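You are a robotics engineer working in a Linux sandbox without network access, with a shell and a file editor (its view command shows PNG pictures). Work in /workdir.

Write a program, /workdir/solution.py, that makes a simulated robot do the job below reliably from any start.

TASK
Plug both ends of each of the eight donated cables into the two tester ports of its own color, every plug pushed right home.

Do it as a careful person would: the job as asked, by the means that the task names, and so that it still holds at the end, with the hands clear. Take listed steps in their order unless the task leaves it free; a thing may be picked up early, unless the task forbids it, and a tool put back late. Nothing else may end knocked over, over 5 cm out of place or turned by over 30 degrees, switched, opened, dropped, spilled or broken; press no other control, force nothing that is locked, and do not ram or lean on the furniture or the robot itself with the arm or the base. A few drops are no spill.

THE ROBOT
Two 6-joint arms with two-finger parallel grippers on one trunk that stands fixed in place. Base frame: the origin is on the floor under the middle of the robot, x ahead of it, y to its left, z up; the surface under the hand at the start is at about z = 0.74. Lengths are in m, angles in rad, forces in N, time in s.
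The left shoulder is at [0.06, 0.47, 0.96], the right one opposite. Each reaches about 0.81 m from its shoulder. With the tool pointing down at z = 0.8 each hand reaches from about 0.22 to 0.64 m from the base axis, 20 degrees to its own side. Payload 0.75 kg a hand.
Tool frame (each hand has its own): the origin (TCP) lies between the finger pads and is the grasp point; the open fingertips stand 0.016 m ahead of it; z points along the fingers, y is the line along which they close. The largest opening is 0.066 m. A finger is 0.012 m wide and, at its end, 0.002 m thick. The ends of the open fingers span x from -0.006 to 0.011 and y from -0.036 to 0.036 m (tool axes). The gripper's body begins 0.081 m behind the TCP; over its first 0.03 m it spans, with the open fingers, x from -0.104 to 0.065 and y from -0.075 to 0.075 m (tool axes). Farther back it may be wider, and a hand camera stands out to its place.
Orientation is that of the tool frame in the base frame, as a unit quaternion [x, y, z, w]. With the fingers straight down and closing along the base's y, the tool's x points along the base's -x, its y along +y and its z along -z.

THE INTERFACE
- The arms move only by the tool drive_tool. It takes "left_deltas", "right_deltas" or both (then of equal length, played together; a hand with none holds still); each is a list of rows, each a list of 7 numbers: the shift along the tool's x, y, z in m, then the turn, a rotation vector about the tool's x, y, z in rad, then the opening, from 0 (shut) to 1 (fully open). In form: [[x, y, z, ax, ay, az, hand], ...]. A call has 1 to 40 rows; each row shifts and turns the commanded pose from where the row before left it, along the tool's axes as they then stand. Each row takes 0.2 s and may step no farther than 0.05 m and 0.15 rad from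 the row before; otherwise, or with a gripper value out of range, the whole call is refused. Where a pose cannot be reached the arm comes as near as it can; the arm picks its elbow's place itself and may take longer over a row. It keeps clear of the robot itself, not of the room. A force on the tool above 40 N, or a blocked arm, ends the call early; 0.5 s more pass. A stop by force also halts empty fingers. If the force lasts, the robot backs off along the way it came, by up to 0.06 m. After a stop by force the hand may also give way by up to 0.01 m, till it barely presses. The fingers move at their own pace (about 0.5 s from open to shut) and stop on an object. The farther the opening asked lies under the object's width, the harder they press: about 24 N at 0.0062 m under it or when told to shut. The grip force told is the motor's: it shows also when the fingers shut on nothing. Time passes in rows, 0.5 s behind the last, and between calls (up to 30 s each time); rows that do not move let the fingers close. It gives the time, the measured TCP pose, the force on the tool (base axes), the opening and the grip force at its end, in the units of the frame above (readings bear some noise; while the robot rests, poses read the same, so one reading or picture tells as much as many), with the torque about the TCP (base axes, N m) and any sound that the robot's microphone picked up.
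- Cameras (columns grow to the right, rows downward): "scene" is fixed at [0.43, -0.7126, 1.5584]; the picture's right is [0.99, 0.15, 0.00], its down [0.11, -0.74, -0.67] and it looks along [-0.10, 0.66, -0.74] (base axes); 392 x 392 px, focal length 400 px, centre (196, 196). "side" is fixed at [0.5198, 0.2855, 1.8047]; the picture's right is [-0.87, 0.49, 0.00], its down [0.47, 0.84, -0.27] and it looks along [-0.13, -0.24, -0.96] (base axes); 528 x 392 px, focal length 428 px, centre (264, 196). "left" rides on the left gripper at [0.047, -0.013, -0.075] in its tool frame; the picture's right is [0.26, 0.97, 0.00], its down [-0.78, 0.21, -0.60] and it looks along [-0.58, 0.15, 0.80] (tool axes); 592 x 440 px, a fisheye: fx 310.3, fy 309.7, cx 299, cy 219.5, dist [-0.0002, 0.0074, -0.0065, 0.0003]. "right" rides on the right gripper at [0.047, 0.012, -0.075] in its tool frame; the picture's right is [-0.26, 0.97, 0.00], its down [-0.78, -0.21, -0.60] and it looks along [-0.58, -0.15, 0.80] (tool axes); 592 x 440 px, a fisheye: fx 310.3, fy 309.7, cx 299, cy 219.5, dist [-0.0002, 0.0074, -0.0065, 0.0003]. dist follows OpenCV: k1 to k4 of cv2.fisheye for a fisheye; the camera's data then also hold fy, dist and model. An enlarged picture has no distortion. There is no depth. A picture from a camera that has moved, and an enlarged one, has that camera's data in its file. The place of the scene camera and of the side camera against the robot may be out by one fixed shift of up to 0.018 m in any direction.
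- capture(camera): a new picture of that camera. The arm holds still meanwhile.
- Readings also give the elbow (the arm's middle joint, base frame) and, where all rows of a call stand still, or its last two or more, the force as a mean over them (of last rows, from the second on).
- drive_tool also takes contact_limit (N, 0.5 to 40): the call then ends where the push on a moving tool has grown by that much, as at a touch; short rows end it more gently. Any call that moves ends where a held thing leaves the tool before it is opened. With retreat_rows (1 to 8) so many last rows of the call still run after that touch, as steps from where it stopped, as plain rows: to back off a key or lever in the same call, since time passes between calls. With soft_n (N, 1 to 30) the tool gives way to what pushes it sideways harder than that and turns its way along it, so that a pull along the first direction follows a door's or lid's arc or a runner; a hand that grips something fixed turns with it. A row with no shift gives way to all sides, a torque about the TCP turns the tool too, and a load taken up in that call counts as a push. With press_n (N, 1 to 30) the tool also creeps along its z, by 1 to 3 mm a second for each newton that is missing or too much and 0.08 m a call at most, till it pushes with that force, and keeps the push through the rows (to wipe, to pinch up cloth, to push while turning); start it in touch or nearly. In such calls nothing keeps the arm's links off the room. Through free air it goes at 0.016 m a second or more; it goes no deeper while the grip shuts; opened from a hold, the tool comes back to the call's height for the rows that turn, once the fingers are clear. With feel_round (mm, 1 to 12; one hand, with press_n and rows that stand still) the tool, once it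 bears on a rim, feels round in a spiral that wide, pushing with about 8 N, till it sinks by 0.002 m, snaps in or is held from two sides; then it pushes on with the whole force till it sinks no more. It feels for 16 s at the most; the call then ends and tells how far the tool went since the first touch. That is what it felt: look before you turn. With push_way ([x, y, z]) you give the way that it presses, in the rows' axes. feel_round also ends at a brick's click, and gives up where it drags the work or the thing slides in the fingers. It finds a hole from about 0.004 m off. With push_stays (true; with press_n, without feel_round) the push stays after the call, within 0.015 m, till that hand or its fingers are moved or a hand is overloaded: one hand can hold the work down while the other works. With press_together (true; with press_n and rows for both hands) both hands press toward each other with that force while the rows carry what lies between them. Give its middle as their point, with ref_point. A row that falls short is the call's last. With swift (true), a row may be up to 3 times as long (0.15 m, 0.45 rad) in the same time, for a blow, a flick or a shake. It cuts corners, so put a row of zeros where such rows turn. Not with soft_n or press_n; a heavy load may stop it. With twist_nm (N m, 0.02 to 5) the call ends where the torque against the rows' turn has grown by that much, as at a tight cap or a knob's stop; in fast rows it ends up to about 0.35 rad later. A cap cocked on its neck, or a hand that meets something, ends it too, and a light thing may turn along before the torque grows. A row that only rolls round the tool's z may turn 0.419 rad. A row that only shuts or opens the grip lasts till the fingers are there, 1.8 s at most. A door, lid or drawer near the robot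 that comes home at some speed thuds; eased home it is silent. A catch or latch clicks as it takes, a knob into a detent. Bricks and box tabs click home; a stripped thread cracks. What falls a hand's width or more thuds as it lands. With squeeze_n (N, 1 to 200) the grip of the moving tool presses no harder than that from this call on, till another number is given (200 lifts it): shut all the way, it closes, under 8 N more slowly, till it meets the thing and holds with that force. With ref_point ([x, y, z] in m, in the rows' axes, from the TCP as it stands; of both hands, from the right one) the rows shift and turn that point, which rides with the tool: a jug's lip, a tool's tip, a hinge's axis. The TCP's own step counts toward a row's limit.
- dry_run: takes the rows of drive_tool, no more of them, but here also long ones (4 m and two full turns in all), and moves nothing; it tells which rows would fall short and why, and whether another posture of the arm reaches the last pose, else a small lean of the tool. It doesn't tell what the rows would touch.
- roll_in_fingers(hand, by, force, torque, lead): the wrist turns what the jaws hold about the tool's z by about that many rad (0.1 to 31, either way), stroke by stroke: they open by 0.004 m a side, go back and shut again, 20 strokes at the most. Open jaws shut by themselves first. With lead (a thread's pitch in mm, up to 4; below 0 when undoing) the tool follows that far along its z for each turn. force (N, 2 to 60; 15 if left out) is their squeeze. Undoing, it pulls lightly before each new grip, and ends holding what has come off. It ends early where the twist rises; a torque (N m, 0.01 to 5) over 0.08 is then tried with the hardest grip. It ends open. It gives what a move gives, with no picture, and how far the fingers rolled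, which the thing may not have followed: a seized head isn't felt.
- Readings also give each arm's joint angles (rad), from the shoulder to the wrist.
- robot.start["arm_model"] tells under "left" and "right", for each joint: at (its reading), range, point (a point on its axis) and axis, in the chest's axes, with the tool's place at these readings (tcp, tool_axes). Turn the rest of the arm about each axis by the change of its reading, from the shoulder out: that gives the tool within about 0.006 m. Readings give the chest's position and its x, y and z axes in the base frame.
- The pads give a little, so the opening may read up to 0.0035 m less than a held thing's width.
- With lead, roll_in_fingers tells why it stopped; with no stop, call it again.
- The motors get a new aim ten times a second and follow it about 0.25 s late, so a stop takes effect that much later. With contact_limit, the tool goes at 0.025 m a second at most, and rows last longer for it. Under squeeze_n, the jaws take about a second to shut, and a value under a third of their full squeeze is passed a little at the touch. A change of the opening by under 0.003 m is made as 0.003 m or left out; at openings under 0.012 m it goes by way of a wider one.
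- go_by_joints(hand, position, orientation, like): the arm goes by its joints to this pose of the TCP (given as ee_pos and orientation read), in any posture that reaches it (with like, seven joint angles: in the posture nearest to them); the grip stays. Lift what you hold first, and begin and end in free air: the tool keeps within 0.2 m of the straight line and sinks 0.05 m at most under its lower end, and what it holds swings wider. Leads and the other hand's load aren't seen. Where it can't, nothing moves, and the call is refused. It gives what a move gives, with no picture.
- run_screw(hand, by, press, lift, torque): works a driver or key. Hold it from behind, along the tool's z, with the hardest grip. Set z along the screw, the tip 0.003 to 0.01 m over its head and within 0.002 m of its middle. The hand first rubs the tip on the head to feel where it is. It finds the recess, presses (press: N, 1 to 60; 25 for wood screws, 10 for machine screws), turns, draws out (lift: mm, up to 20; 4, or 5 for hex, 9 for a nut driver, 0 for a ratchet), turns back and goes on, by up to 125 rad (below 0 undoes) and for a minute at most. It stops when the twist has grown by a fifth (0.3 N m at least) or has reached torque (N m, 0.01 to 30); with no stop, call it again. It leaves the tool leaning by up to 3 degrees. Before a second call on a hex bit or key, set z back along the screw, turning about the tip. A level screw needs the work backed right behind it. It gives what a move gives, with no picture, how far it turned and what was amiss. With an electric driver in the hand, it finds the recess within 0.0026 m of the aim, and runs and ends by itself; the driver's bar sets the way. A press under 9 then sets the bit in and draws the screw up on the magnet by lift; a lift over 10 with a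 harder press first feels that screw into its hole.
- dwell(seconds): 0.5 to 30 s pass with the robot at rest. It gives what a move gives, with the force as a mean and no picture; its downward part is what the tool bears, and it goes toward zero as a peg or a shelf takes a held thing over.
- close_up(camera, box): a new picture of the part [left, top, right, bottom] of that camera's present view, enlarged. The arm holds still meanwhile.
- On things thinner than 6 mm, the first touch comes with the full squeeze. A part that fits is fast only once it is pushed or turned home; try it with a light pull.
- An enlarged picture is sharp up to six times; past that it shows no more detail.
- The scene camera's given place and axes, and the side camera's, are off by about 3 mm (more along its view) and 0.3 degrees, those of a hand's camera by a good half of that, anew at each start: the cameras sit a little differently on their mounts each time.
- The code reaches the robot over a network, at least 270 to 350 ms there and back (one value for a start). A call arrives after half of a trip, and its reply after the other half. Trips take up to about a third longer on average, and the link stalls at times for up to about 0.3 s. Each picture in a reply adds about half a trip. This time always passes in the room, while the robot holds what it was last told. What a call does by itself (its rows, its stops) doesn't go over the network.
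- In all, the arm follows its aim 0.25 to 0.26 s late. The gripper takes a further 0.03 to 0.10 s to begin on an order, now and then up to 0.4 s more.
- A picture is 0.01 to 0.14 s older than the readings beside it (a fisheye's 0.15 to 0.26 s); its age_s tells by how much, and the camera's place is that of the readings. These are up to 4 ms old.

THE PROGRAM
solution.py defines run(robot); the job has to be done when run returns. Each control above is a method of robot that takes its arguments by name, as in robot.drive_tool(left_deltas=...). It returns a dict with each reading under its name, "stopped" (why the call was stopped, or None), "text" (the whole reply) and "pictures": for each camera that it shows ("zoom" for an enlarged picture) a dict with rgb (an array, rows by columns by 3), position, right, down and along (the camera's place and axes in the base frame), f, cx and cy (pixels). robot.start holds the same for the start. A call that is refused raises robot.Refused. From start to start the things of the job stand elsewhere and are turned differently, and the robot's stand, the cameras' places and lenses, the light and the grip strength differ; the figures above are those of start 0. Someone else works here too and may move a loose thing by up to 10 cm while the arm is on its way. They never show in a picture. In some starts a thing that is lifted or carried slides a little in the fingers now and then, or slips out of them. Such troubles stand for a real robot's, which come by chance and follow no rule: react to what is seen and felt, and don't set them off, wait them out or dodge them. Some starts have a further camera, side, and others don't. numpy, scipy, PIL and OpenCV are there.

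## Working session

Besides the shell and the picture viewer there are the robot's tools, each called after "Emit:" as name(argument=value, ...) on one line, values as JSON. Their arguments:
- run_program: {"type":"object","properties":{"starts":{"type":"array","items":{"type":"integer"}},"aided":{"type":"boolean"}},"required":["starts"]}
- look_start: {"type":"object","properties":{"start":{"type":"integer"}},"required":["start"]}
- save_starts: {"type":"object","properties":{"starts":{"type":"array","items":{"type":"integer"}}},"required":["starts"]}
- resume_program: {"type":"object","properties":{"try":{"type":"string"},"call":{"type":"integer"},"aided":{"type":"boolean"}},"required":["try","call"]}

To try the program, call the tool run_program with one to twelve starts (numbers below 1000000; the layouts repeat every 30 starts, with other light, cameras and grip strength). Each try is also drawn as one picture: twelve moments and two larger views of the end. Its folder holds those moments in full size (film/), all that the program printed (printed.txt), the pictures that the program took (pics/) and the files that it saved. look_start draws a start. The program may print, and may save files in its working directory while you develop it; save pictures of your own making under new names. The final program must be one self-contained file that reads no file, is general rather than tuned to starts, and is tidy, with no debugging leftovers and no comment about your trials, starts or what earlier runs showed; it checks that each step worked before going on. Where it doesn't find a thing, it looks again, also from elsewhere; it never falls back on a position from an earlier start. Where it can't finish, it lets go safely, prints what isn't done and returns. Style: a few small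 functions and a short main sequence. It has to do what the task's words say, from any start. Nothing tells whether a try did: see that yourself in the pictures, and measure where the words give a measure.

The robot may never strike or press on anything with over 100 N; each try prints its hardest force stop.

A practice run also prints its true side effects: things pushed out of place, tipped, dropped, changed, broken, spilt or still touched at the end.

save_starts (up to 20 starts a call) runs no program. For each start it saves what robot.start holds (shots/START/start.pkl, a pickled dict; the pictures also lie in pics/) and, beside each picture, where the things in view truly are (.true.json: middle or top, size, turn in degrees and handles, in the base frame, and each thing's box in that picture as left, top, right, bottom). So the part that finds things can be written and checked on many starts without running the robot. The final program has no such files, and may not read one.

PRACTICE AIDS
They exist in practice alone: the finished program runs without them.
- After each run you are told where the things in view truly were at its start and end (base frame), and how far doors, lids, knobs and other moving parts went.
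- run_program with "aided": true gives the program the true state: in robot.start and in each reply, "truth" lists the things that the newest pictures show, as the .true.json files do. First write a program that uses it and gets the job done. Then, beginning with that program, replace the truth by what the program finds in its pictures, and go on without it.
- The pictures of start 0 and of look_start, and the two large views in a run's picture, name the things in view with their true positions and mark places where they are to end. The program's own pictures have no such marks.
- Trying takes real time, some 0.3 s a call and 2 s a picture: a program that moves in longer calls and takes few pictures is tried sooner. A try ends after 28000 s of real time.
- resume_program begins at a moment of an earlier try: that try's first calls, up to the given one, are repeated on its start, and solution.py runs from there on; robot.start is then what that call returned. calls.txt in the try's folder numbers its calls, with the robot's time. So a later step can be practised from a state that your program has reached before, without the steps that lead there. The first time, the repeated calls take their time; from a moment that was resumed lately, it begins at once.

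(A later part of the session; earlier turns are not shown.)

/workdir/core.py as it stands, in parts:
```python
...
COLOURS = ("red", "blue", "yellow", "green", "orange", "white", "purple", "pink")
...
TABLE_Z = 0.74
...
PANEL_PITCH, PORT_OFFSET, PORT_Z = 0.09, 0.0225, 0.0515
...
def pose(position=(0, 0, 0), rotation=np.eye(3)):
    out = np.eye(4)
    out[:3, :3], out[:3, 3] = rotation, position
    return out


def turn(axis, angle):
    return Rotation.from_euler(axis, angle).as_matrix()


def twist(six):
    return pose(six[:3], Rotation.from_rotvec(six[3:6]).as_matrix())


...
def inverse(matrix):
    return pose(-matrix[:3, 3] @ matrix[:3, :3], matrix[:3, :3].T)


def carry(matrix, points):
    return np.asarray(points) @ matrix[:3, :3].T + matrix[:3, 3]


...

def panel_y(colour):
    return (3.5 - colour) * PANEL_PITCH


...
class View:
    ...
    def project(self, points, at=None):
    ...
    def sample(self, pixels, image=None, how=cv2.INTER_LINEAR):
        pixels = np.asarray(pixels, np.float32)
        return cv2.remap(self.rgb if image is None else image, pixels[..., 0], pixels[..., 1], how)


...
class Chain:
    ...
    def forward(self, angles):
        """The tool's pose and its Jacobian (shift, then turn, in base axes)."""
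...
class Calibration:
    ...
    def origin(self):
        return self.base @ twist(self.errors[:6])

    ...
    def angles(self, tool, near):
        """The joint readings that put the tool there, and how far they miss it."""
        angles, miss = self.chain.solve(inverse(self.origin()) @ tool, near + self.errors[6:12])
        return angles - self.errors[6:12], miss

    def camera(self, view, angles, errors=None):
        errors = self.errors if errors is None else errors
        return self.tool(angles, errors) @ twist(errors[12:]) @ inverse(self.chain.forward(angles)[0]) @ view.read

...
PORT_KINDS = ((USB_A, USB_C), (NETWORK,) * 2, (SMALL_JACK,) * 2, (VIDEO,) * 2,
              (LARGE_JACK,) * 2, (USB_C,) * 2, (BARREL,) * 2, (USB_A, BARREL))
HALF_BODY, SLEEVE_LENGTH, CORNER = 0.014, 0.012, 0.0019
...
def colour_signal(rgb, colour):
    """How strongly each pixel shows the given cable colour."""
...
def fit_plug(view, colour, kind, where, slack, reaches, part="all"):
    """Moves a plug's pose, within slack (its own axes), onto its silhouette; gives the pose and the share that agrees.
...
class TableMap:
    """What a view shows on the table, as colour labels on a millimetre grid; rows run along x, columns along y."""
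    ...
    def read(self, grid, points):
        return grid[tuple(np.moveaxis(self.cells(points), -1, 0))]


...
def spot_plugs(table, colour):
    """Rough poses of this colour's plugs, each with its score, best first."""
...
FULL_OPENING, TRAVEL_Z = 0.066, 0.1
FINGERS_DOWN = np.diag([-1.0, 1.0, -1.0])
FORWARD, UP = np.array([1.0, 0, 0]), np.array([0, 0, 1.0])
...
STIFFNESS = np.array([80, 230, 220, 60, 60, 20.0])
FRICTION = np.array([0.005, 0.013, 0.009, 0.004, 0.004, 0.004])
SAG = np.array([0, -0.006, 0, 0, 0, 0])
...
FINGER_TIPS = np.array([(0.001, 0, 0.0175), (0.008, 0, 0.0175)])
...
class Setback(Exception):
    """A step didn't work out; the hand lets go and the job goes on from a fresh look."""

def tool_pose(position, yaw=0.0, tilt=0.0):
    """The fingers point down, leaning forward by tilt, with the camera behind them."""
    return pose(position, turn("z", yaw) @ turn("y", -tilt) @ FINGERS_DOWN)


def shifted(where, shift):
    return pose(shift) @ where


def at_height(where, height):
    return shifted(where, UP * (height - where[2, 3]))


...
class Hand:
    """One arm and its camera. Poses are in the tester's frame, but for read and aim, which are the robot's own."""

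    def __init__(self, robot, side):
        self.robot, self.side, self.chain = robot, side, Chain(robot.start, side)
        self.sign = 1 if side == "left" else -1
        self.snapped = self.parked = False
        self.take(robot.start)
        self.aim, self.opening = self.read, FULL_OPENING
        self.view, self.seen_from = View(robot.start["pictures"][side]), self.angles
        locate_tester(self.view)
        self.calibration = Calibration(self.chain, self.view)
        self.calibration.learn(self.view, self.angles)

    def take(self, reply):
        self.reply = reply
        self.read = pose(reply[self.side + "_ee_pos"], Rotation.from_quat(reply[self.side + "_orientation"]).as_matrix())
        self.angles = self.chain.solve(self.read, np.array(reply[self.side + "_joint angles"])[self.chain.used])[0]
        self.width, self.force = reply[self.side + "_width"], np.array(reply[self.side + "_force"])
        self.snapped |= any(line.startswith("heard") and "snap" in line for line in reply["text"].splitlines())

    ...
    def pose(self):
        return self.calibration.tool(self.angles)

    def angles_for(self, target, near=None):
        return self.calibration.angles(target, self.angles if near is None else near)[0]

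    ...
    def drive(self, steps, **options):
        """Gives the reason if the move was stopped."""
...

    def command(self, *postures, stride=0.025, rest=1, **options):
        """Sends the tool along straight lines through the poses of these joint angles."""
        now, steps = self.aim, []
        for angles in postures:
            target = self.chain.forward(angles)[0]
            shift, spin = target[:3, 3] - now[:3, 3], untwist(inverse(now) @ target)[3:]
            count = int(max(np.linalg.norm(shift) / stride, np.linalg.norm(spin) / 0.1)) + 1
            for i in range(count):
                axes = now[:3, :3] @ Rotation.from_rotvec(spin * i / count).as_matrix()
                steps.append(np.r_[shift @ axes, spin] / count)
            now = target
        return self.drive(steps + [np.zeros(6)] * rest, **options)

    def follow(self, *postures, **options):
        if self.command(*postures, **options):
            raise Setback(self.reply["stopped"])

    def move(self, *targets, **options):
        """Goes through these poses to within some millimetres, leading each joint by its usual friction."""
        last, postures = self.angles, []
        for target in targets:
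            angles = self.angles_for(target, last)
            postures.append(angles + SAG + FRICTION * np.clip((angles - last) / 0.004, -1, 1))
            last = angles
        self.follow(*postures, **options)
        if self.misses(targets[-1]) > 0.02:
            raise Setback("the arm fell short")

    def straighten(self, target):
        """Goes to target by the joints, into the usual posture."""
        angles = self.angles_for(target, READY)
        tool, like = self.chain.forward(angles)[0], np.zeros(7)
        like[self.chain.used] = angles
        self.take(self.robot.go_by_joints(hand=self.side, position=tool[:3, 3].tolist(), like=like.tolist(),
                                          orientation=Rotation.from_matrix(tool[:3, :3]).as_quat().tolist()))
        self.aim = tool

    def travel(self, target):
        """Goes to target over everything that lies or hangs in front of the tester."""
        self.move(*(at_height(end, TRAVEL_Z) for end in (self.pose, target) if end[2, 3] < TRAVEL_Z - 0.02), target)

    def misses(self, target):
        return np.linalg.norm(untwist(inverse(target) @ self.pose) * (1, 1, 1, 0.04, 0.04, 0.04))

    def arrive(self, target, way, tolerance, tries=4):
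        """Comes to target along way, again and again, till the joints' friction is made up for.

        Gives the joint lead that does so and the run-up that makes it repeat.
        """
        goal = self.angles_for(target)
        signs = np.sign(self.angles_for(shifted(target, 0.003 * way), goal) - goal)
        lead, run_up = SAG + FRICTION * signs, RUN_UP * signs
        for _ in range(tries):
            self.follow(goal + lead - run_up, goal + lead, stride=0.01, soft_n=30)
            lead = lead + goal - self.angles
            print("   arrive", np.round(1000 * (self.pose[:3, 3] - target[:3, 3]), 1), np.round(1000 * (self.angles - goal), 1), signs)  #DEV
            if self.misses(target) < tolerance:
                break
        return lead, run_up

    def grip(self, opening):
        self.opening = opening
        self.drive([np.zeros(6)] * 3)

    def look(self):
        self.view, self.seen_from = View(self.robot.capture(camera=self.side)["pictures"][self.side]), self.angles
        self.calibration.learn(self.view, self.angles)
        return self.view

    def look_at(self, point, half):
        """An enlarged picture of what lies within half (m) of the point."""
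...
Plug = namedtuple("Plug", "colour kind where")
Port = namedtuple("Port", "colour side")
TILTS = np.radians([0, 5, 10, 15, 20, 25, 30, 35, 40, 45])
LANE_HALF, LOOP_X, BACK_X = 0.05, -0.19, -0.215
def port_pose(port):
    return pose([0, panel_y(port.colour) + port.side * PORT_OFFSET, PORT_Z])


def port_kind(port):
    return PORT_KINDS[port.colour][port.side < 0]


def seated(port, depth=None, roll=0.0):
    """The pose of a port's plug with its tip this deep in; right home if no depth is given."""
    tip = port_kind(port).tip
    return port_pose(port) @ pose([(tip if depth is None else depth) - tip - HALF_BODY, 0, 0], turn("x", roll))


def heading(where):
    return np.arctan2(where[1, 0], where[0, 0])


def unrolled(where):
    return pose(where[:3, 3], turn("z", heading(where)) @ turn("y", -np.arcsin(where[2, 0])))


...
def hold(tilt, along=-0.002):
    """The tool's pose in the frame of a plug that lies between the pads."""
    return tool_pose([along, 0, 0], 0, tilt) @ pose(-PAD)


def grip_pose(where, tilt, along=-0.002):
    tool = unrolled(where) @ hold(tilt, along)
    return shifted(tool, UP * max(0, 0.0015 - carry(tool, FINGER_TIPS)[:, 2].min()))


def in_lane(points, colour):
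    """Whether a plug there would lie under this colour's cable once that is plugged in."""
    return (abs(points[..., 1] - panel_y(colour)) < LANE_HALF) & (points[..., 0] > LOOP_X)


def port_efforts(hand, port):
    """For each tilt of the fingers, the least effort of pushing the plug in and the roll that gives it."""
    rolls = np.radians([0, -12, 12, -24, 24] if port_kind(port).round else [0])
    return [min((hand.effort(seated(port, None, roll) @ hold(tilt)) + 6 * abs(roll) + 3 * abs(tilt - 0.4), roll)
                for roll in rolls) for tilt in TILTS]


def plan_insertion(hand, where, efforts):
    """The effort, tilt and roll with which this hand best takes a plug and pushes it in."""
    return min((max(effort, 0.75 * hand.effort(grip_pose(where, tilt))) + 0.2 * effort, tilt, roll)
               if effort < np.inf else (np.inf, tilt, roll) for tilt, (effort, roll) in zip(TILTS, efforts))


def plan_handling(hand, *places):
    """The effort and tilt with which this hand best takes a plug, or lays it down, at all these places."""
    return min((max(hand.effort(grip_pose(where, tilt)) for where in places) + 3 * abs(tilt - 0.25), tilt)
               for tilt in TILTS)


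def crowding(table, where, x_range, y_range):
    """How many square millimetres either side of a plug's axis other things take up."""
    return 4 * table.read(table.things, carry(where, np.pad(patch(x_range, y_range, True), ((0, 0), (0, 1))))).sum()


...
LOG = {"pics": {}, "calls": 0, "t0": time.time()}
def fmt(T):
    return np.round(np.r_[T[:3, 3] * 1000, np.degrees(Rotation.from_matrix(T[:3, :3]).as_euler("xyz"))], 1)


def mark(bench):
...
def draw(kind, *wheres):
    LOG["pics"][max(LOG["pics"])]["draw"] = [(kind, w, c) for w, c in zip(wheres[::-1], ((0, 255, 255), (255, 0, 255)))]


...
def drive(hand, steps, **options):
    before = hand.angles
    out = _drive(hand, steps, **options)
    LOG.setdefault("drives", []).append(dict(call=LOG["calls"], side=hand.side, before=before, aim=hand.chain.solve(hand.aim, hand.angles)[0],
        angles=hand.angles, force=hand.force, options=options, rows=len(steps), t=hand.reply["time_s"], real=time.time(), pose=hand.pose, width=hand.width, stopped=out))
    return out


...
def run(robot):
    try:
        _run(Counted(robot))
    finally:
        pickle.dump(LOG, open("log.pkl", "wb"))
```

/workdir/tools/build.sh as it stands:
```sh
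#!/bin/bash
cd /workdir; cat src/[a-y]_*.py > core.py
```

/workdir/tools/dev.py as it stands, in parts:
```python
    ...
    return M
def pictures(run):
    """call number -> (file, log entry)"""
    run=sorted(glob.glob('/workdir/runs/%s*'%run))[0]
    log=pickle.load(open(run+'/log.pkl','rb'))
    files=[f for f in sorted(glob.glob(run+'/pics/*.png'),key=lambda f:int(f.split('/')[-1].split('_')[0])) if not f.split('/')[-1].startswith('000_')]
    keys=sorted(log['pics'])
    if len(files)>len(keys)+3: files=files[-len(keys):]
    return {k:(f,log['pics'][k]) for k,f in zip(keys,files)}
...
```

View /workdir/v/a.png

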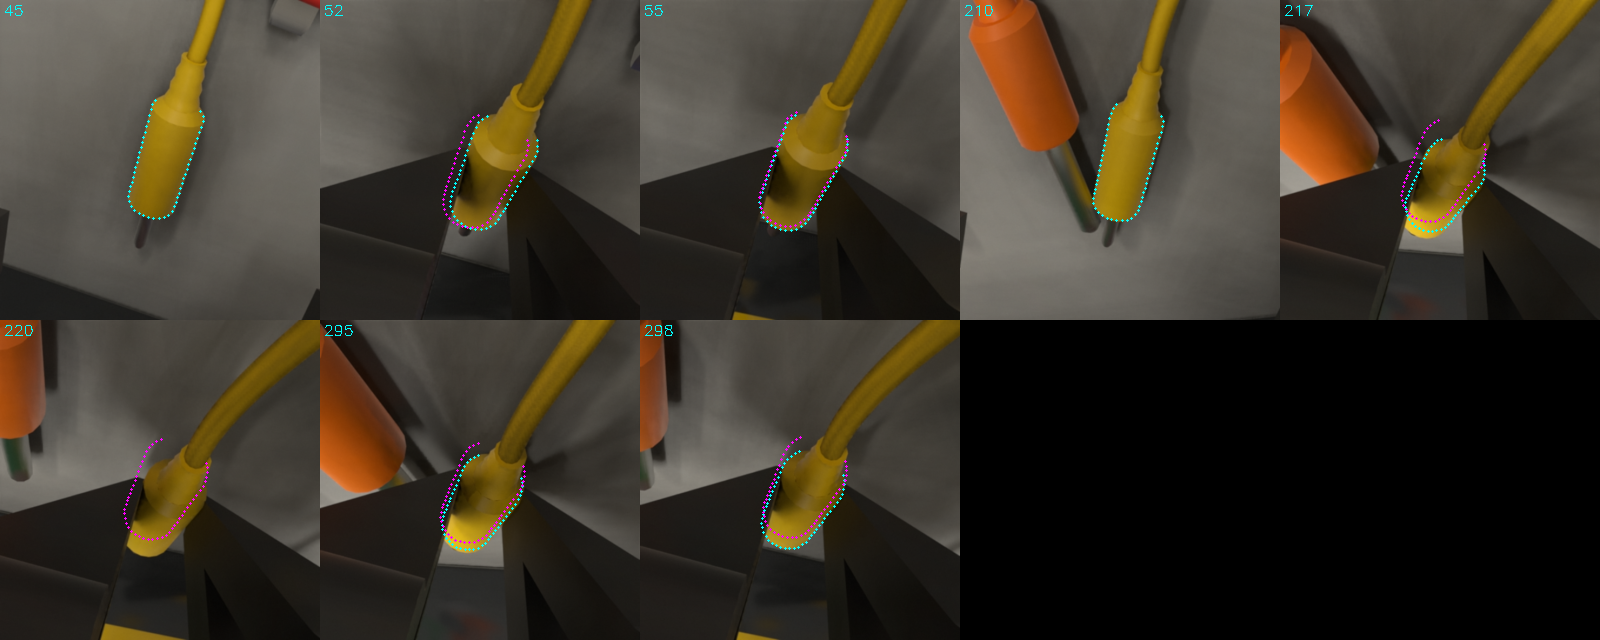

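```bash
cd /workdir && python3 - <<'E'
p='src/d_hand.py'; s=open(p).read()
s=s.replace('''        self.snapped = self.parked = False
''','''        self.snapped = self.parked = False
        self.plug = self.held = None
''')
s=s.replace('''    """One arm and its camera. Poses are in the tester's frame, but for read and aim, which are the robot's own."""''',
'''    """One arm, its camera and the plug that it holds.

    Poses are in the tester's frame, but for read and aim, which are the robot's own, and held, which is in the tool's.
    """''')
s=s.replace('''        self.width, self.force = reply[self.side + "_width"], np.array(reply[self.side + "_force"])
''','''        self.width, self.wrench = reply[self.side + "_width"], np.r_[reply[self.side + "_force"], reply[self.side + "_torque"]]
''')
s=s.replace('''    def command(self,''','''    def sense_aim(self):
        """Reckons the commanded pose from the motors' load, where the robot has shifted it by itself."""
        load = self.wrench @ self.chain.forward(self.angles)[1]
        self.aim = self.chain.forward(self.angles + SAG - load / STIFFNESS)[0]

    def command(self,''')
s=s.replace('''        self.follow(*postures, **options)
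        if self.misses(targets[-1]) > 0.02:
            raise Setback("the arm fell short")
''','''        self.follow(*postures, **options)
        if self.misses(targets[-1]) > 0.012:
            print("   missed by %.0f" % (1000 * self.misses(targets[-1])))  #DEV
            self.sense_aim()
            self.follow(postures[-1], **options)
        if self.misses(targets[-1]) > 0.02:
            raise Setback("the arm fell short")

    def bring(self, *places, stride=0.015):
        """Takes the held plug through these poses."""
        self.move(*(place @ inverse(self.held) for place in places), stride=stride)
''')
s=s.replace('''        Gives the joint lead that does so and the run-up that makes it repeat.
''','''        Gives the joint lead that does so.
''').replace("return lead, run_up","return lead")
s=s.replace('''            print("   arrive", np.round(1000 * (self.pose[:3, 3] - target[:3, 3]), 1), np.round(1000 * (self.angles - goal), 1), signs)  #DEV
''','')
open(p,'w').write(s)

p='src/e_plan.py'; s=open(p).read()
a=s.index('def plan_handling'); b=s.index('def crowding')
s=s[:a]+'''def skewed(where, skew):
    """The pose, turned by skew toward the straight ahead."""
    return unrolled(where) @ pose(rotation=turn("z", -np.sign(heading(where)) * skew))


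def plan_handling(hand, where, place=None):
    """The effort, tilt and skew with which this hand best takes a plug and lays it down at place.

    Fingers that stand askew turn the plug as they shut.
    """
    laying = [0 if place is None else hand.effort(grip_pose(place, tilt)) for tilt in TILTS]
    return min((max(hand.effort(grip_pose(skewed(where, skew), tilt)), 1.5 * other - 15) + 3 * abs(tilt - 0.25) + 40 * skew, tilt, skew)
               for skew in (0, 0.4, 0.8) for tilt, other in zip(TILTS, laying))


'''+s[b:]
s=s.replace('''def port_efforts(hand, port):''','''def port_efforts(hand, port, along=-0.002):''').replace("@ hold(tilt)) + 6","@ hold(tilt, along)) + 6")
open(p,'w').write(s)

p='src/y_dev.py'; s=open(p).read()
s=s.replace("force=hand.force,","wrench=hand.wrench, held=hand.held, plug=hand.plug, snapped=hand.snapped,")
open(p,'w').write(s)
E
cat > src/f_act.py <<'E'


# ---------------------------------------------------------------- seeing a plug closely

RESTING = [0.005, 0.005, 1e-4, 1e-4, 1e-4, 0.15]
LOOSE = [0.005, 0.005, 0.003, 0.3, 0.15, 0.15]
JUST_TAKEN = [0.001, 0.001, 0.0004, 0.003, 0.01, 0.003]
FIRM = [0.0005, 0.0003, 0.0005, 0.003, 0.1, 0.003]
SLID = [0.003, 0.001, 0.0015, 0.003, 0.1, 0.003]
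SEATED = [0.004, 0.0004, 0.0004, 0.001, 0.01, 0.01]


def identify(zoom, plug):
    """How well the best kind and pose fit the picture, and that plug; lying flat is preferred."""
    fits = []
    for kind in dict.fromkeys(PORT_KINDS[plug.colour]):
        trials = [(0, RESTING, 0.06)] + [(roll, LOOSE, 0) for roll in ((0,) if kind.round else (0, -0.7, 0.7, 1.57))]
        for roll, slack, bonus in trials:
            height = max(abs(np.sin(roll)) * kind.width, np.cos(roll) * kind.height) / 2
            start = pose([*plug.where[:2, 3], height], turn("z", heading(plug.where)) @ turn("x", roll))
            where, share = fit_plug(zoom, plug.colour, kind, start, slack, (0.005, 0.003, 0.0015, 0.001))
            fits.append((share + bonus, Plug(plug.colour, kind, unrolled(where) if kind.round else where)))
    print("  fits", np.round([f[0] for f in fits], 2))  #DEV
    return max(fits, key=lambda fit: fit[0])


def points_backward(zoom, plug):
    """Whether the cable shows at the end that was taken for the tip."""
    axis = np.outer([1, -1], np.linspace(0.022, 0.027, 8))[..., None] * FORWARD
    front, rear = colour_signal(zoom.sample(zoom.project(carry(plug.where, axis))), plug.colour).mean(1)
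    return front > 1.2 * max(rear, 0.04)


def inspect(hand, plug):
    """Looks at a plug from just above it; gives it as it truly lies and what lies around it."""
    hovers = [(shifted(tool_pose(plug.where[:3, 3], heading(plug.where) * share, tilt) @ pose([0, 0, -0.08]),
                       UP * 0.08 * (1 - np.cos(tilt))), 10 * (1 - share) + 8 * abs(tilt - 0.25))
              for share in (1, 0.5, 0) for tilt in TILTS]
    cost, hover = min(((hand.effort(hover) + cost, hover) for hover, cost in hovers), key=lambda option: option[0])
    if cost == np.inf:
        raise Setback("the plug is out of reach")
    hand.opening = 0.05
    hand.travel(hover)
    table = TableMap(hand.look())
    near = [where for _, where in spot_plugs(table, plug.colour) if distance(where, plug.where) < 0.02]
    zoom = hand.look_at(plug.where[:3, 3], 0.036)
    share, seen = identify(zoom, plug)
    if share < 0.8 and near:
        share, seen = max((share, seen), identify(zoom, plug._replace(where=near[0])), key=lambda fit: fit[0])
    if points_backward(zoom, seen):
        share, seen = identify(zoom, seen._replace(where=seen.where @ pose(rotation=turn("z", np.pi))))
    print("  inspect", seen.kind.name, fmt(seen.where), "share %.2f" % share)  #DEV
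    draw(seen.kind, seen.where)  #DEV
    if share < 0.45:
        raise Mirage(plug)
    return seen, table


def measure(hand, slack):
    """Finds where the held plug sits between the fingers now; it may have slid or swung there."""
    expected = hand.pose @ hand.held
    zoom = hand.look_at(expected[:3, 3], 0.03)

    def fit(start, slack):
        return fit_plug(zoom, hand.plug.colour, hand.plug.kind, start, slack, (0.003, 0.0015, 0.001), "ends")

    where, share = fit(expected, slack)
    if share < 0.25 or distance(where, expected) > 0.002:
        where, share = max([(where, share + 0.02)] + [fit(expected @ twist([x, 0, 0, 0, pitch, 0]), SLID)
                                                      for x in (0, -0.004, 0.004, -0.008, 0.008) for pitch in (0, -0.25, 0.25)],
                           key=lambda fit: fit[1])
    draw(hand.plug.kind, expected, where)  #DEV
    print("  measure", fmt(inverse(expected) @ where), "share %.2f" % share)  #DEV
    if share < 0.19:
        raise Setback("the plug doesn't show in the fingers")
    hand.held = inverse(hand.pose) @ where


def sound_ports(hand, colour):
    """Looks at a colour's panel; gives how deep a plug sits in each of its ports that has one."""
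    hand.opening = FULL_OPENING
    hand.travel(min((tool_pose([-0.1, panel_y(colour), 0.14], 0, tilt) for tilt in TILTS[3:]), key=lambda tool: hand.effort(tool) // 35))
    hand.look()
    zoom, depths = hand.look_at(np.array([-0.02, panel_y(colour), PORT_Z]), 0.05), {}
    for port in (Port(colour, 1), Port(colour, -1)):
        kind = port_kind(port)
        where, share = max((fit_plug(zoom, colour, kind, seated(port, depth), SEATED, (0.003, 0.0015, 0.001), "rear")
                            for depth in np.arange(kind.tip, 0, -0.003)), key=lambda fit: fit[1])
        print("  port", port.side, fmt(inverse(seated(port)) @ where), "share %.2f" % share)  #DEV
        if share > 0.13:
            depths[port] = where[0, 3] + HALF_BODY + kind.tip
    return depths


# ---------------------------------------------------------------- moving a plug

LIFT = 0.018


def reach_down(hand, tool, opening):
    """Brings the open fingers along their own length to this pose, exactly, and shuts them."""
    hand.opening = opening
    hand.move(tool @ pose([0, 0, -0.06]), tool @ pose([0, 0, -0.03]))
    lead = hand.arrive(tool @ pose([0, 0, -0.019]), tool[:3, 2], 0.0008, 3)
    hand.follow(hand.angles_for(tool) + lead, stride=0.005, soft_n=30)
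    print("  at grip", fmt(inverse(tool) @ hand.pose))  #DEV
    hand.grip(0.0)


def pick(hand, plug, table, tilt, skew=0.0):
    """Takes a plug by its body, where the fingers have the most room."""
    half = 500 * plug.kind.width
    along = 0 if skew else min((-0.002, -0.005, 0.001, -0.008), key=lambda along: 4000 * abs(along + 0.002) + crowding(
        table, plug.where, (1000 * along - 8, 1000 * along + 6), (half + 2, half + 8)))
    where = skewed(plug.where, skew)
    reach_down(hand, grip_pose(where, tilt, along), plug.kind.width / np.cos(skew) + 0.012 * np.tan(skew) + 0.009)
    print("  width %.1f of %.1f" % (1000 * hand.width, 1000 * plug.kind.width), "along", 1000 * along)  #DEV
    if abs(hand.width + 0.0011 - plug.kind.width) > 0.0008:
        raise Setback("the fingers don't hold the plug by its sides")
    held = inverse(hand.pose) @ where
    hand.plug = plug
    hand.held = pose(held[:3, 3] * (1, 0, 1), FINGERS_DOWN @ turn("y", -np.arctan2(-held[2, 0], -held[0, 0])))


def route(hand, goal, shut_lanes):
    """Poses that take the held plug low over the table to goal, round the back of plugged cables."""
    start = hand.pose @ hand.held
    ways = [at_height(start, max(start[2, 3] + 0.008, goal[2, 3]))]
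    line = np.linspace(start[:3, 3], goal[:3, 3], 30)[5:]
    if any(in_lane(line, colour).any() for colour in shut_lanes) and start[0, 3] < LOOP_X:
        ways.append(pose([start[0, 3], *goal[1:3, 3]], goal[:3, :3]))
    return ways + [goal]


def let_go(hand):
    hand.plug = None
    hand.grip(min(max(hand.width + 0.009, 0.018), FULL_OPENING))
    back = hand.pose @ pose([0, 0, -0.03])
    hand.move(hand.pose @ pose([0, 0, -0.02]), at_height(back, max(TRAVEL_Z, back[2, 3] + 0.02)))


def lay(hand, place, shut_lanes):
    hand.bring(*route(hand, shifted(place, UP * LIFT), shut_lanes), shifted(place, UP * 0.0005))
    let_go(hand)


# ---------------------------------------------------------------- plugging in

STEP, MOST_FORCE, ENTERED = 0.002, 28, 0.003
AIMS = np.array([(0, 0, 0), (0, 0.0008, -0.0008), (0, -0.0008, 0.0008), (0, 0.0008, 0.0008), (0, -0.0008, -0.0008)])


def tip_offset(hand, port):
    """Where the held plug's tip is, from the mouth of its port."""
    return carry(inverse(port_pose(port)) @ hand.pose @ hand.held, [HALF_BODY + port_kind(port).tip, 0, 0])


def axis_of(hand, port, roll, aside):
    """The tool's pose as a function of the held plug's depth in the port."""
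    return lambda depth: shifted(seated(port, depth, roll), aside) @ inverse(hand.held)


def approach(hand, port, roll, aside):
    """Lines the tip up just before the mouth; gives the joint lead that keeps it moving straight."""
    axis = axis_of(hand, port, roll, aside)
    hand.move(axis(-0.02))
    hand.look()
    for _ in range(3):
        lead = hand.arrive(axis(-0.008), FORWARD, 0.0005, 2)
        for depth in (-0.005, -0.003, -0.0015):
            goal = hand.angles_for(axis(depth))
            hand.follow(goal + lead, stride=0.003, soft_n=30)
            lead = lead + 0.5 * (goal - hand.angles)
        print("   near", np.round(1000 * tip_offset(hand, port), 1))  #DEV
        if np.linalg.norm((tip_offset(hand, port) - aside)[1:]) < 0.0007:
            break
    return lead


def push(hand, port, roll, aside, lead, first_force=5, overshoot=0.002):
    """Pushes straight in, by short steps and with growing force, till the plug snaps home, sticks or slips."""
    axis, force, trim = axis_of(hand, port, roll, aside), 0.0, np.zeros(6)
    depth = tip_offset(hand, port)[0]
    trace = ""  #DEV
    for _ in range(60):
        here = hand.angles_for(axis(depth))
        trim = 0.8 * trim + 0.3 * (here - hand.angles)
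        strain = force * hand.read[:3, :3] @ hand.pose[0, :3] @ hand.chain.forward(here)[1][:3] / STIFFNESS
        if hand.command(hand.angles_for(axis(depth + STEP)) + lead + trim + strain, stride=0.003, soft_n=30):
            return
        offset = tip_offset(hand, port) - aside
        gained, depth = offset[0] - depth, offset[0]
        trace += " %.1f,%.1f,%.1f@%d/%d" % (*(1000 * tip_offset(hand, port)), force, np.linalg.norm(hand.wrench[:3]))  #DEV
        limit = min(first_force + 4000 * max(depth - 0.001, 0), MOST_FORCE)
        if (hand.snapped or force >= limit or depth > port_kind(port).tip + overshoot or abs(offset[1:]).max() > 0.0035
                or np.linalg.norm(hand.wrench[:3]) > 37):
            break
        force = np.clip(force + 1500 * (0.0015 - gained), 0, limit) * (depth > -0.001)
    print("  push" + trace, "SNAP" if hand.snapped else "no")  #DEV
    hand.command(hand.angles_for(axis(depth)) + SAG + trim, stride=0.003, soft_n=30)


def feel_in(hand, port, roll, lead):
    """Feels round for the mouth with the tip, then pushes on from where it sank."""
    if not hand.drive([np.zeros(6)] * 2, press_n=4, feel_round=3, push_way=[float(v) for v in hand.pose[0, :3]]):
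        hand.sense_aim()
    print("  felt", np.round(1000 * tip_offset(hand, port), 1), hand.snapped, hand.reply["stopped"], [l for l in hand.reply["text"].splitlines() if "felt" in l or "touch" in l])  #DEV
    if not hand.snapped:
        push(hand, port, roll, tip_offset(hand, port) * (0, 1, 1), lead, 10)


def insert(hand, port, roll, shut_lanes):
    """Brings the held plug to its port, pushes it in as far as it goes and lets go."""
    measure(hand, JUST_TAKEN)
    low = at_height(seated(port, -0.025 if hand.held[2, 0] < 0.5 else -0.045), 0.021)
    hand.bring(*route(hand, low, shut_lanes))
    for aside in AIMS:
        hand.look()
        measure(hand, FIRM)
        if hand.effort(seated(port, None, roll) @ inverse(hand.held)) > 50:
            raise Setback("the plug has swung in the fingers")
        hand.snapped = False
        lead = approach(hand, port, roll, aside)
        push(hand, port, roll, aside, lead)
        if not hand.snapped and tip_offset(hand, port)[0] < ENTERED and not hand.plug.kind.round:
            feel_in(hand, port, roll, lead)
        if hand.snapped or tip_offset(hand, port)[0] > ENTERED:
            return let_go(hand)
        hand.bring(seated(port, -0.015, roll), low, stride=0.006)
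    raise Setback("the plug won't go in")


def press_home(hand, port, depth):
    """Pushes a plug that is part of the way in from behind its shoulder, where the fingers can't slip."""
    along = -HALF_BODY - 0.007
    (_, roll), tilt = min(zip(port_efforts(hand, port, along), TILTS))
    tool = seated(port, depth, roll) @ hold(tilt, along)
    hand.travel(at_height(tool @ pose([0, 0, -0.06]), TRAVEL_Z + 0.01))
    hand.look()
    reach_down(hand, tool, 0.018)
    print("  press width %.1f" % (1000 * hand.width), "tilt %d" % np.degrees(tilt))  #DEV
    hand.held, hand.snapped = inverse(hold(tilt, along)), False
    signs = np.sign(hand.angles_for(shifted(tool, 0.003 * FORWARD)) - hand.angles_for(tool))
    if 0.002 < hand.width < 0.0095:
        push(hand, port, roll, np.zeros(3), SAG + FRICTION * signs, MOST_FORCE, 0.008)
    let_go(hand)
E
cat > src/g_job.py <<'E'


# ---------------------------------------------------------------- the job

ORDER = (0, 1, 2, 7, 6, 5, 3, 4)
PORTS = [Port(colour, side) for colour in range(8) for side in (1, -1)]


class Bench:
    """The two hands, the state of the ports and what was last seen on the table."""

    def __init__(self, robot):
        self.hands = [Hand(robot, "left"), Hand(robot, "right")]
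        self.filled, self.home, self.plugs, self.mirages, self.tables, self.efforts = set(), set(), [], [], [], {}

    def use(self, hand):
        for other in self.hands:
            if other is not hand and not other.parked:
                other.travel(self.parking(other))
                other.parked = True
        return hand

    def parking(self, hand):
        return tool_pose([-0.2, self.middle() + 0.33 * hand.sign, 0.25])

    def hand_near(self, y):
        return self.hands[int(y < self.middle())]

    def middle(self):
        """Where the robot's middle plane meets the tester."""
        return np.mean([carry(hand.calibration.origin(), [0.4, 0, TABLE_Z])[1] for hand in self.hands])

    def shut_lanes(self, but=None):
        return {port.colour for port in self.filled} - {but}

    def open_ports(self, colour):
        return [port for port in PORTS if port.colour == colour and port not in self.filled]

    def loose(self, colour):
        return [plug for plug in self.plugs if plug.colour == colour]


def calibrate(bench):
    """Each hand looks at the tester from several places, which shows how its arm's readings are off."""
    for hand in bench.hands:
        bench.use(hand)
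        for x, y, z, yaw in ((-0.25, 0.3, 0.2, 0), (-0.25, 0.18, 0.18, 0.26), (-0.25, 0.05, 0.18, -0.17),
                             (-0.13, 0.1, 0.11, 0.17), (-0.12, 0.28, 0.1, -0.17)):
            hand.move(tool_pose([x, bench.middle() + hand.sign * y, z], hand.sign * yaw, 0.3))
            hand.look()
    bench.efforts = {(hand.side, port): port_efforts(hand, port) for hand in bench.hands for port in PORTS}


def overlaps(plug, others):
    """Whether one of the others, of the same colour, takes up the same place."""
    return any(other.colour == plug.colour and np.all(abs(inverse(other.where) @ plug.where)[:2, 3] < (0.024, 0.011))
               for other in others)


def survey(bench, colour):
    """Finds the loose plugs around a colour's ports, looking farther afield till that colour's are all seen."""
    bench.tables, sightings = [], []
    lane = np.clip(panel_y(colour), -0.28, 0.28)
    for count, (x, aside) in enumerate(((-0.25, 0), (-0.15, 0), (-0.2, 0.12), (-0.2, -0.12), (-0.2, 0.3), (-0.2, -0.3))):
        y = np.clip(lane + aside, -0.38, 0.38)
        hand = bench.use(bench.hand_near(y))
        hand.opening = FULL_OPENING
        hand.travel(min((tool_pose([x, y, 0.19], 0, tilt) for tilt in TILTS[:6]), key=lambda tool: hand.effort(tool) // 35))
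        bench.tables.append(TableMap(hand.look()))
        sightings += [(score, Plug(c, PORT_KINDS[c][0], where)) for c in range(8) if bench.open_ports(c)
                      for score, where in spot_plugs(bench.tables[-1], c) if abs(where[1, 3] - y) < 0.25]
        bench.plugs = []
        for score, plug in sorted(sightings, key=lambda sighting: -sighting[0]):
            if (score > (1.0 if count < 3 else 0.85) and len(bench.loose(plug.colour)) < len(bench.open_ports(plug.colour))
                    and not overlaps(plug, bench.plugs + bench.mirages)):
                bench.plugs.append(plug)
        if count and len(bench.loose(colour)) == len(bench.open_ports(colour)):
            break
    print(" survey", count + 1, *["%s(%d %d %d)" % (COLOURS[p.colour][:3], *(1000 * p.where[:2, 3]), np.degrees(heading(p.where))) for p in sorted(bench.plugs, key=lambda p: p.colour) if abs(p.where[1, 3] - lane) < 0.2])  #DEV


def free_places(bench, plug, wish, shut_lanes):
    """Places where a plug can be laid down, the best first."""
    points = np.mgrid[BACK_X - 0.015:-0.09:0.0075, -0.42:0.421:0.0075].reshape(2, -1).T
    cost = np.linalg.norm(points - wish, axis=1)
    for table in bench.tables:
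        others = cv2.blur((table.things & (table.labels != plug.colour)).astype(np.float32), (33, 45))
        cost += 0.3 * table.read(others, points) / len(bench.tables)
    for colour in shut_lanes:
        cost[np.any([in_lane(points + margin, colour) for margin in ((0.02, 0), (0, 0.012), (0, -0.012))], axis=0)] = np.inf
    for other in bench.plugs:
        if not overlaps(other, [plug]):
            cost[np.all(abs(points - other.where[:2, 3]) < (0.055, 0.033), axis=1)] = np.inf
    return [pose([*points[i], plug.kind.height / 2]) for i in np.argsort(cost)[:400] if cost[i] < np.inf]


def relocate(bench, plug, wish, shut_lanes, port=None):
    """Lays a plug down near the wished place; with a port, where it can be taken to that port from."""
    hand = bench.use(min(bench.hands, key=lambda hand: min(plan_handling(hand, plug.where)[0], 90)
                         + min(plan_handling(hand, pose([*wish, 0.006]))[0], 45)))
    plug, table = inspect(hand, plug)
    for place in free_places(bench, plug, wish, shut_lanes)[::2]:
        if (min(hand.effort(grip_pose(place, tilt)) for tilt in TILTS[::3]) < 40
                and (port is None or inserter(bench, place, port))):
            effort, tilt, skew = plan_handling(hand, plug.where, place)
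            if effort < 90:
                print("  to", fmt(place)[:2], hand.side, "tilt %d skew %d" % (np.degrees(tilt), np.degrees(skew)))  #DEV
                pick(hand, plug, table, tilt, skew)
                return lay(hand, place, bench.shut_lanes(plug.colour))
    raise Setback("there is no place to lay the plug")


def inserter(bench, where, port):
    """The hand that can take a plug from there and push it into the port with ease, if there is one."""
    effort, hand = min(((plan_insertion(hand, where, bench.efforts[hand.side, port])[0], hand) for hand in bench.hands),
                       key=lambda option: option[0])
    easiest = min(min(bench.efforts[hand.side, port])[0] for hand in bench.hands)
    return hand if effort < 1.2 * max(31, easiest + 3) else None


def plug_in(bench, plug, port):
    """Takes a plug to its port, or first to where a hand can do that."""
    hand = inserter(bench, plug.where, port)
    if hand:
        plug, table = inspect(bench.use(hand), plug)
        if plug.kind != port_kind(port):
            port = Port(port.colour, -port.side)
    if hand is None or inserter(bench, plug.where, port) is None:
        return relocate(bench, plug, (-0.16, port_pose(port)[1, 3]), bench.shut_lanes(plug.colour), port)
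    effort, tilt, roll = plan_insertion(hand, plug.where, bench.efforts[hand.side, port])
    print("  insert", port, hand.side, "effort %.0f tilt %d roll %d" % (effort, np.degrees(tilt), np.degrees(roll)))  #DEV
    if port in bench.filled or effort == np.inf:
        raise Setback("the plug can't be taken to its port")
    pick(hand, plug, table, tilt)
    insert(hand, port, roll, bench.shut_lanes(plug.colour))
    if hand.snapped:
        bench.filled.add(port)
        bench.home.add(port)
    else:
        review(bench, port.colour)


def next_step(bench, colour, done):
    """Does the one thing that this cable needs next."""
    survey(bench, colour)
    outward = 1 if panel_y(colour) > 0 else -1
    mine = sorted(bench.loose(colour), key=lambda plug: -outward * plug.where[1, 3])
    port = max(bench.open_ports(colour), key=lambda port: outward * port.side)
    in_the_way = [plug for plug in bench.plugs if plug.colour != colour and in_lane(plug.where[:3, 3], colour)]
    if not mine:
        raise Setback("the plug can't be found")
    if in_the_way and done["cleared"] < 5:
        done["cleared"] += 1
        plug = max(in_the_way, key=lambda plug: plug.where[0, 3])
        print(" clear", COLOURS[plug.colour])  #DEV
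        return relocate(bench, plug, (BACK_X, plug.where[1, 3]), bench.shut_lanes() | {colour})
    if len(mine) == 2 and outward * (port_pose(port)[1, 3] - mine[1].where[1, 3]) < 0.025 and not done["spread"]:
        done["spread"] += 1
        print(" spread")  #DEV
        room = 0.05 if colour + outward in bench.shut_lanes() else 0.08
        wish = (min(mine[1].where[0, 3], -0.1), port_pose(port)[1, 3] - outward * room)
        return relocate(bench, mine[1], wish, bench.shut_lanes(colour))
    plug_in(bench, mine[0], port)


def review(bench, colour):
    """Sees which of a colour's ports have a plug, and presses home those that aren't known to be."""
    depths = sound_ports(bench.use(bench.hand_near(panel_y(colour))), colour)
    bench.filled = {port for port in bench.filled if port.colour != colour} | set(depths)
    bench.home &= bench.filled - {port for port, depth in depths.items() if depth < port_kind(port).tip - 0.0015}
    for port in set(depths) - bench.home:
        hand = bench.use(min(bench.hands, key=lambda hand: min(bench.efforts[hand.side, port])))
        press_home(hand, port, depths[port])
        if hand.snapped or depths[port] > port_kind(port).tip - 0.0006:
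            bench.home.add(port)


def recover(bench):
    """Sets down whatever a hand still holds and takes the hands up out of the way."""
    for hand in bench.hands:
        for _ in range(3):
            try:
                if hand.plug and hand.width > 0.003:
                    back = shifted(hand.pose, FORWARD * min(0, -0.09 - hand.pose[0, 3]))
                    hand.move(back, shifted(back, UP * (0.003 - carry(back, FINGER_TIPS)[:, 2].min())), stride=0.01)
                if hand.pose[2, 3] < TRAVEL_Z - 0.02 or not hand.opening:
                    let_go(hand)
                if hand.angles[4] < 0 or abs(hand.angles[3]) > 1.7:
                    hand.move(at_height(hand.pose, 0.2))
                    hand.straighten(bench.parking(hand))
                break
            except Setback as reason:
                print("  recover", reason)  #DEV
                hand.plug = None


def plug_cable(bench, colour):
    """Works on one cable till both its plugs are home or too much has gone wrong."""
    done, setbacks, unsure = {"cleared": 0, "spread": 0}, 0, False
    bench.mirages = []
    for _ in range(20):
        print(COLOURS[colour], "t=%d" % max(h.reply["time_s"] for h in bench.hands), mark(bench))  #DEV
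        try:
            if unsure or not bench.open_ports(colour):
                review(bench, colour)
            unsure = False
            if all(port in bench.home for port in PORTS if port.colour == colour):
                return
            if bench.open_ports(colour):
                next_step(bench, colour, done)
        except Mirage as mirage:
            print("  MIRAGE")  #DEV
            bench.mirages.append(mirage.args[0])
        except Setback as reason:
            print("  SETBACK", reason)  #DEV
            recover(bench)
            setbacks, unsure = setbacks + 1, True
            if setbacks > 3:
                return


def run(robot):
    bench = Bench(robot)
    calibrate(bench)
    for colour in LOG.get('order', ORDER):
        plug_cable(bench, colour)
    bench.use(None)
    print("open:", [port for port in PORTS if port not in bench.home])
E
python3 - <<'E'
p='/workdir/src/d_hand.py'; s=open(p).read()
s=s.replace('''def tool_pose(''','''class Mirage(Setback):
    """What was taken for a plug from afar isn't there."""


def tool_pose(''',1)
open(p,'w').write(s)
p='/workdir/src/a_base.py'; s=open(p).read()
s=s.replace('''def panel_y(''','''def distance(one, other):
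    return np.linalg.norm(one[:3, 3] - other[:3, 3])


def panel_y(''',1)
open(p,'w').write(s)
E
bash tools/build.sh; python3 -c "import core"; python3 -m pyflakes core.py 2>&1 | head; cat tools/t_dry.py
cat > solution.py <<'E'
import sys; sys.path[:0]=['/workdir']
from core import *
E
cat runs/019_start2/solution.py | head -30
```

```text
python3.13: No module named pyflakes
import sys; sys.path[:0]=['/workdir','/workdir/tools']
from core import *
class R: pass
for s in (2,0,5):
    r=R(); r.start=pickle.load(open('shots/%d/start.pkl'%s,'rb'))
    b=Bench(r); t=time.time()
    print(s,[fmt(h.calibration.tool(np.zeros(6))) for h in b.hands],[b.hand_near(y).side for y in (0.1,0.05,0,-0.05)])
    b.efforts = {(hand.side, port): port_efforts(hand, port) for hand in b.hands for port in PORTS}
    print(time.time()-t)
    for p in PORTS: print(p,[(h.side,int(min(99,min(b.efforts[h.side,p])[0])),int(np.degrees(TILTS[np.argmin([e[0] for e in b.efforts[h.side,p]])])),int(np.degrees(min(b.efforts[h.side,p])[1]))) for h in b.hands])
    break
import sys; sys.path[:0]=['/workdir']
from core import *
LOG['order']=(2,5,3)
```

```bash
cd /workdir && mkdir -p frozen && cat > tools/go.sh <<'E'
#!/bin/bash
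# freeze the present build and point solution.py at it; extra lines from $1
cd /workdir; bash tools/build.sh; python3 -c "import core" || exit 1
n=core_$(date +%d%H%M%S); cp core.py frozen/$n.py
printf "import sys; sys.path[:0]=['/workdir/frozen']\nfrom $n import *\n$1\n" > solution.py; cat solution.py
E
python3 - <<'E'
p='/workdir/tools/dev.py'; s=open(p).read()
s=s.replace("def pictures(run):",'''class _U(pickle.Unpickler):
    def find_class(self, module, name):
        return super().find_class('core' if module.startswith('core') else module, name)
def unpickle(data):
    import io; return _U(io.BytesIO(data)).load()
def folder(run): return sorted(glob.glob('/workdir/runs/%s*'%run))[0]
def log_of(run): return unpickle(open(folder(run)+'/log.pkl','rb').read())
def pictures(run):''').replace("log=pickle.load(open(run+'/log.pkl','rb'))","log=unpickle(open(run+'/log.pkl','rb').read())")
open(p,'w').write(s)
p='/workdir/src/y_dev.py'; s=open(p).read()
s=s.replace('''    finally:
''','''    finally:
        print("cpu %d" % time.process_time())
        print((" " * 100 + "\\n") * 40)
''')
open(p,'w').write(s)
E
bash tools/go.sh; df -h /workdir | tail -1; du -sh runs; free -m
```

```text
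import sys; sys.path[:0]=['/workdir/frozen']
from core_31211740 import *

/dev/vda        252G  2.1G   80G   3% /
599M	runs
               total        used        free      shared  buff/cache   available
Mem:            3984         314        3625          13         266        3670
Swap:              0           0           0
```

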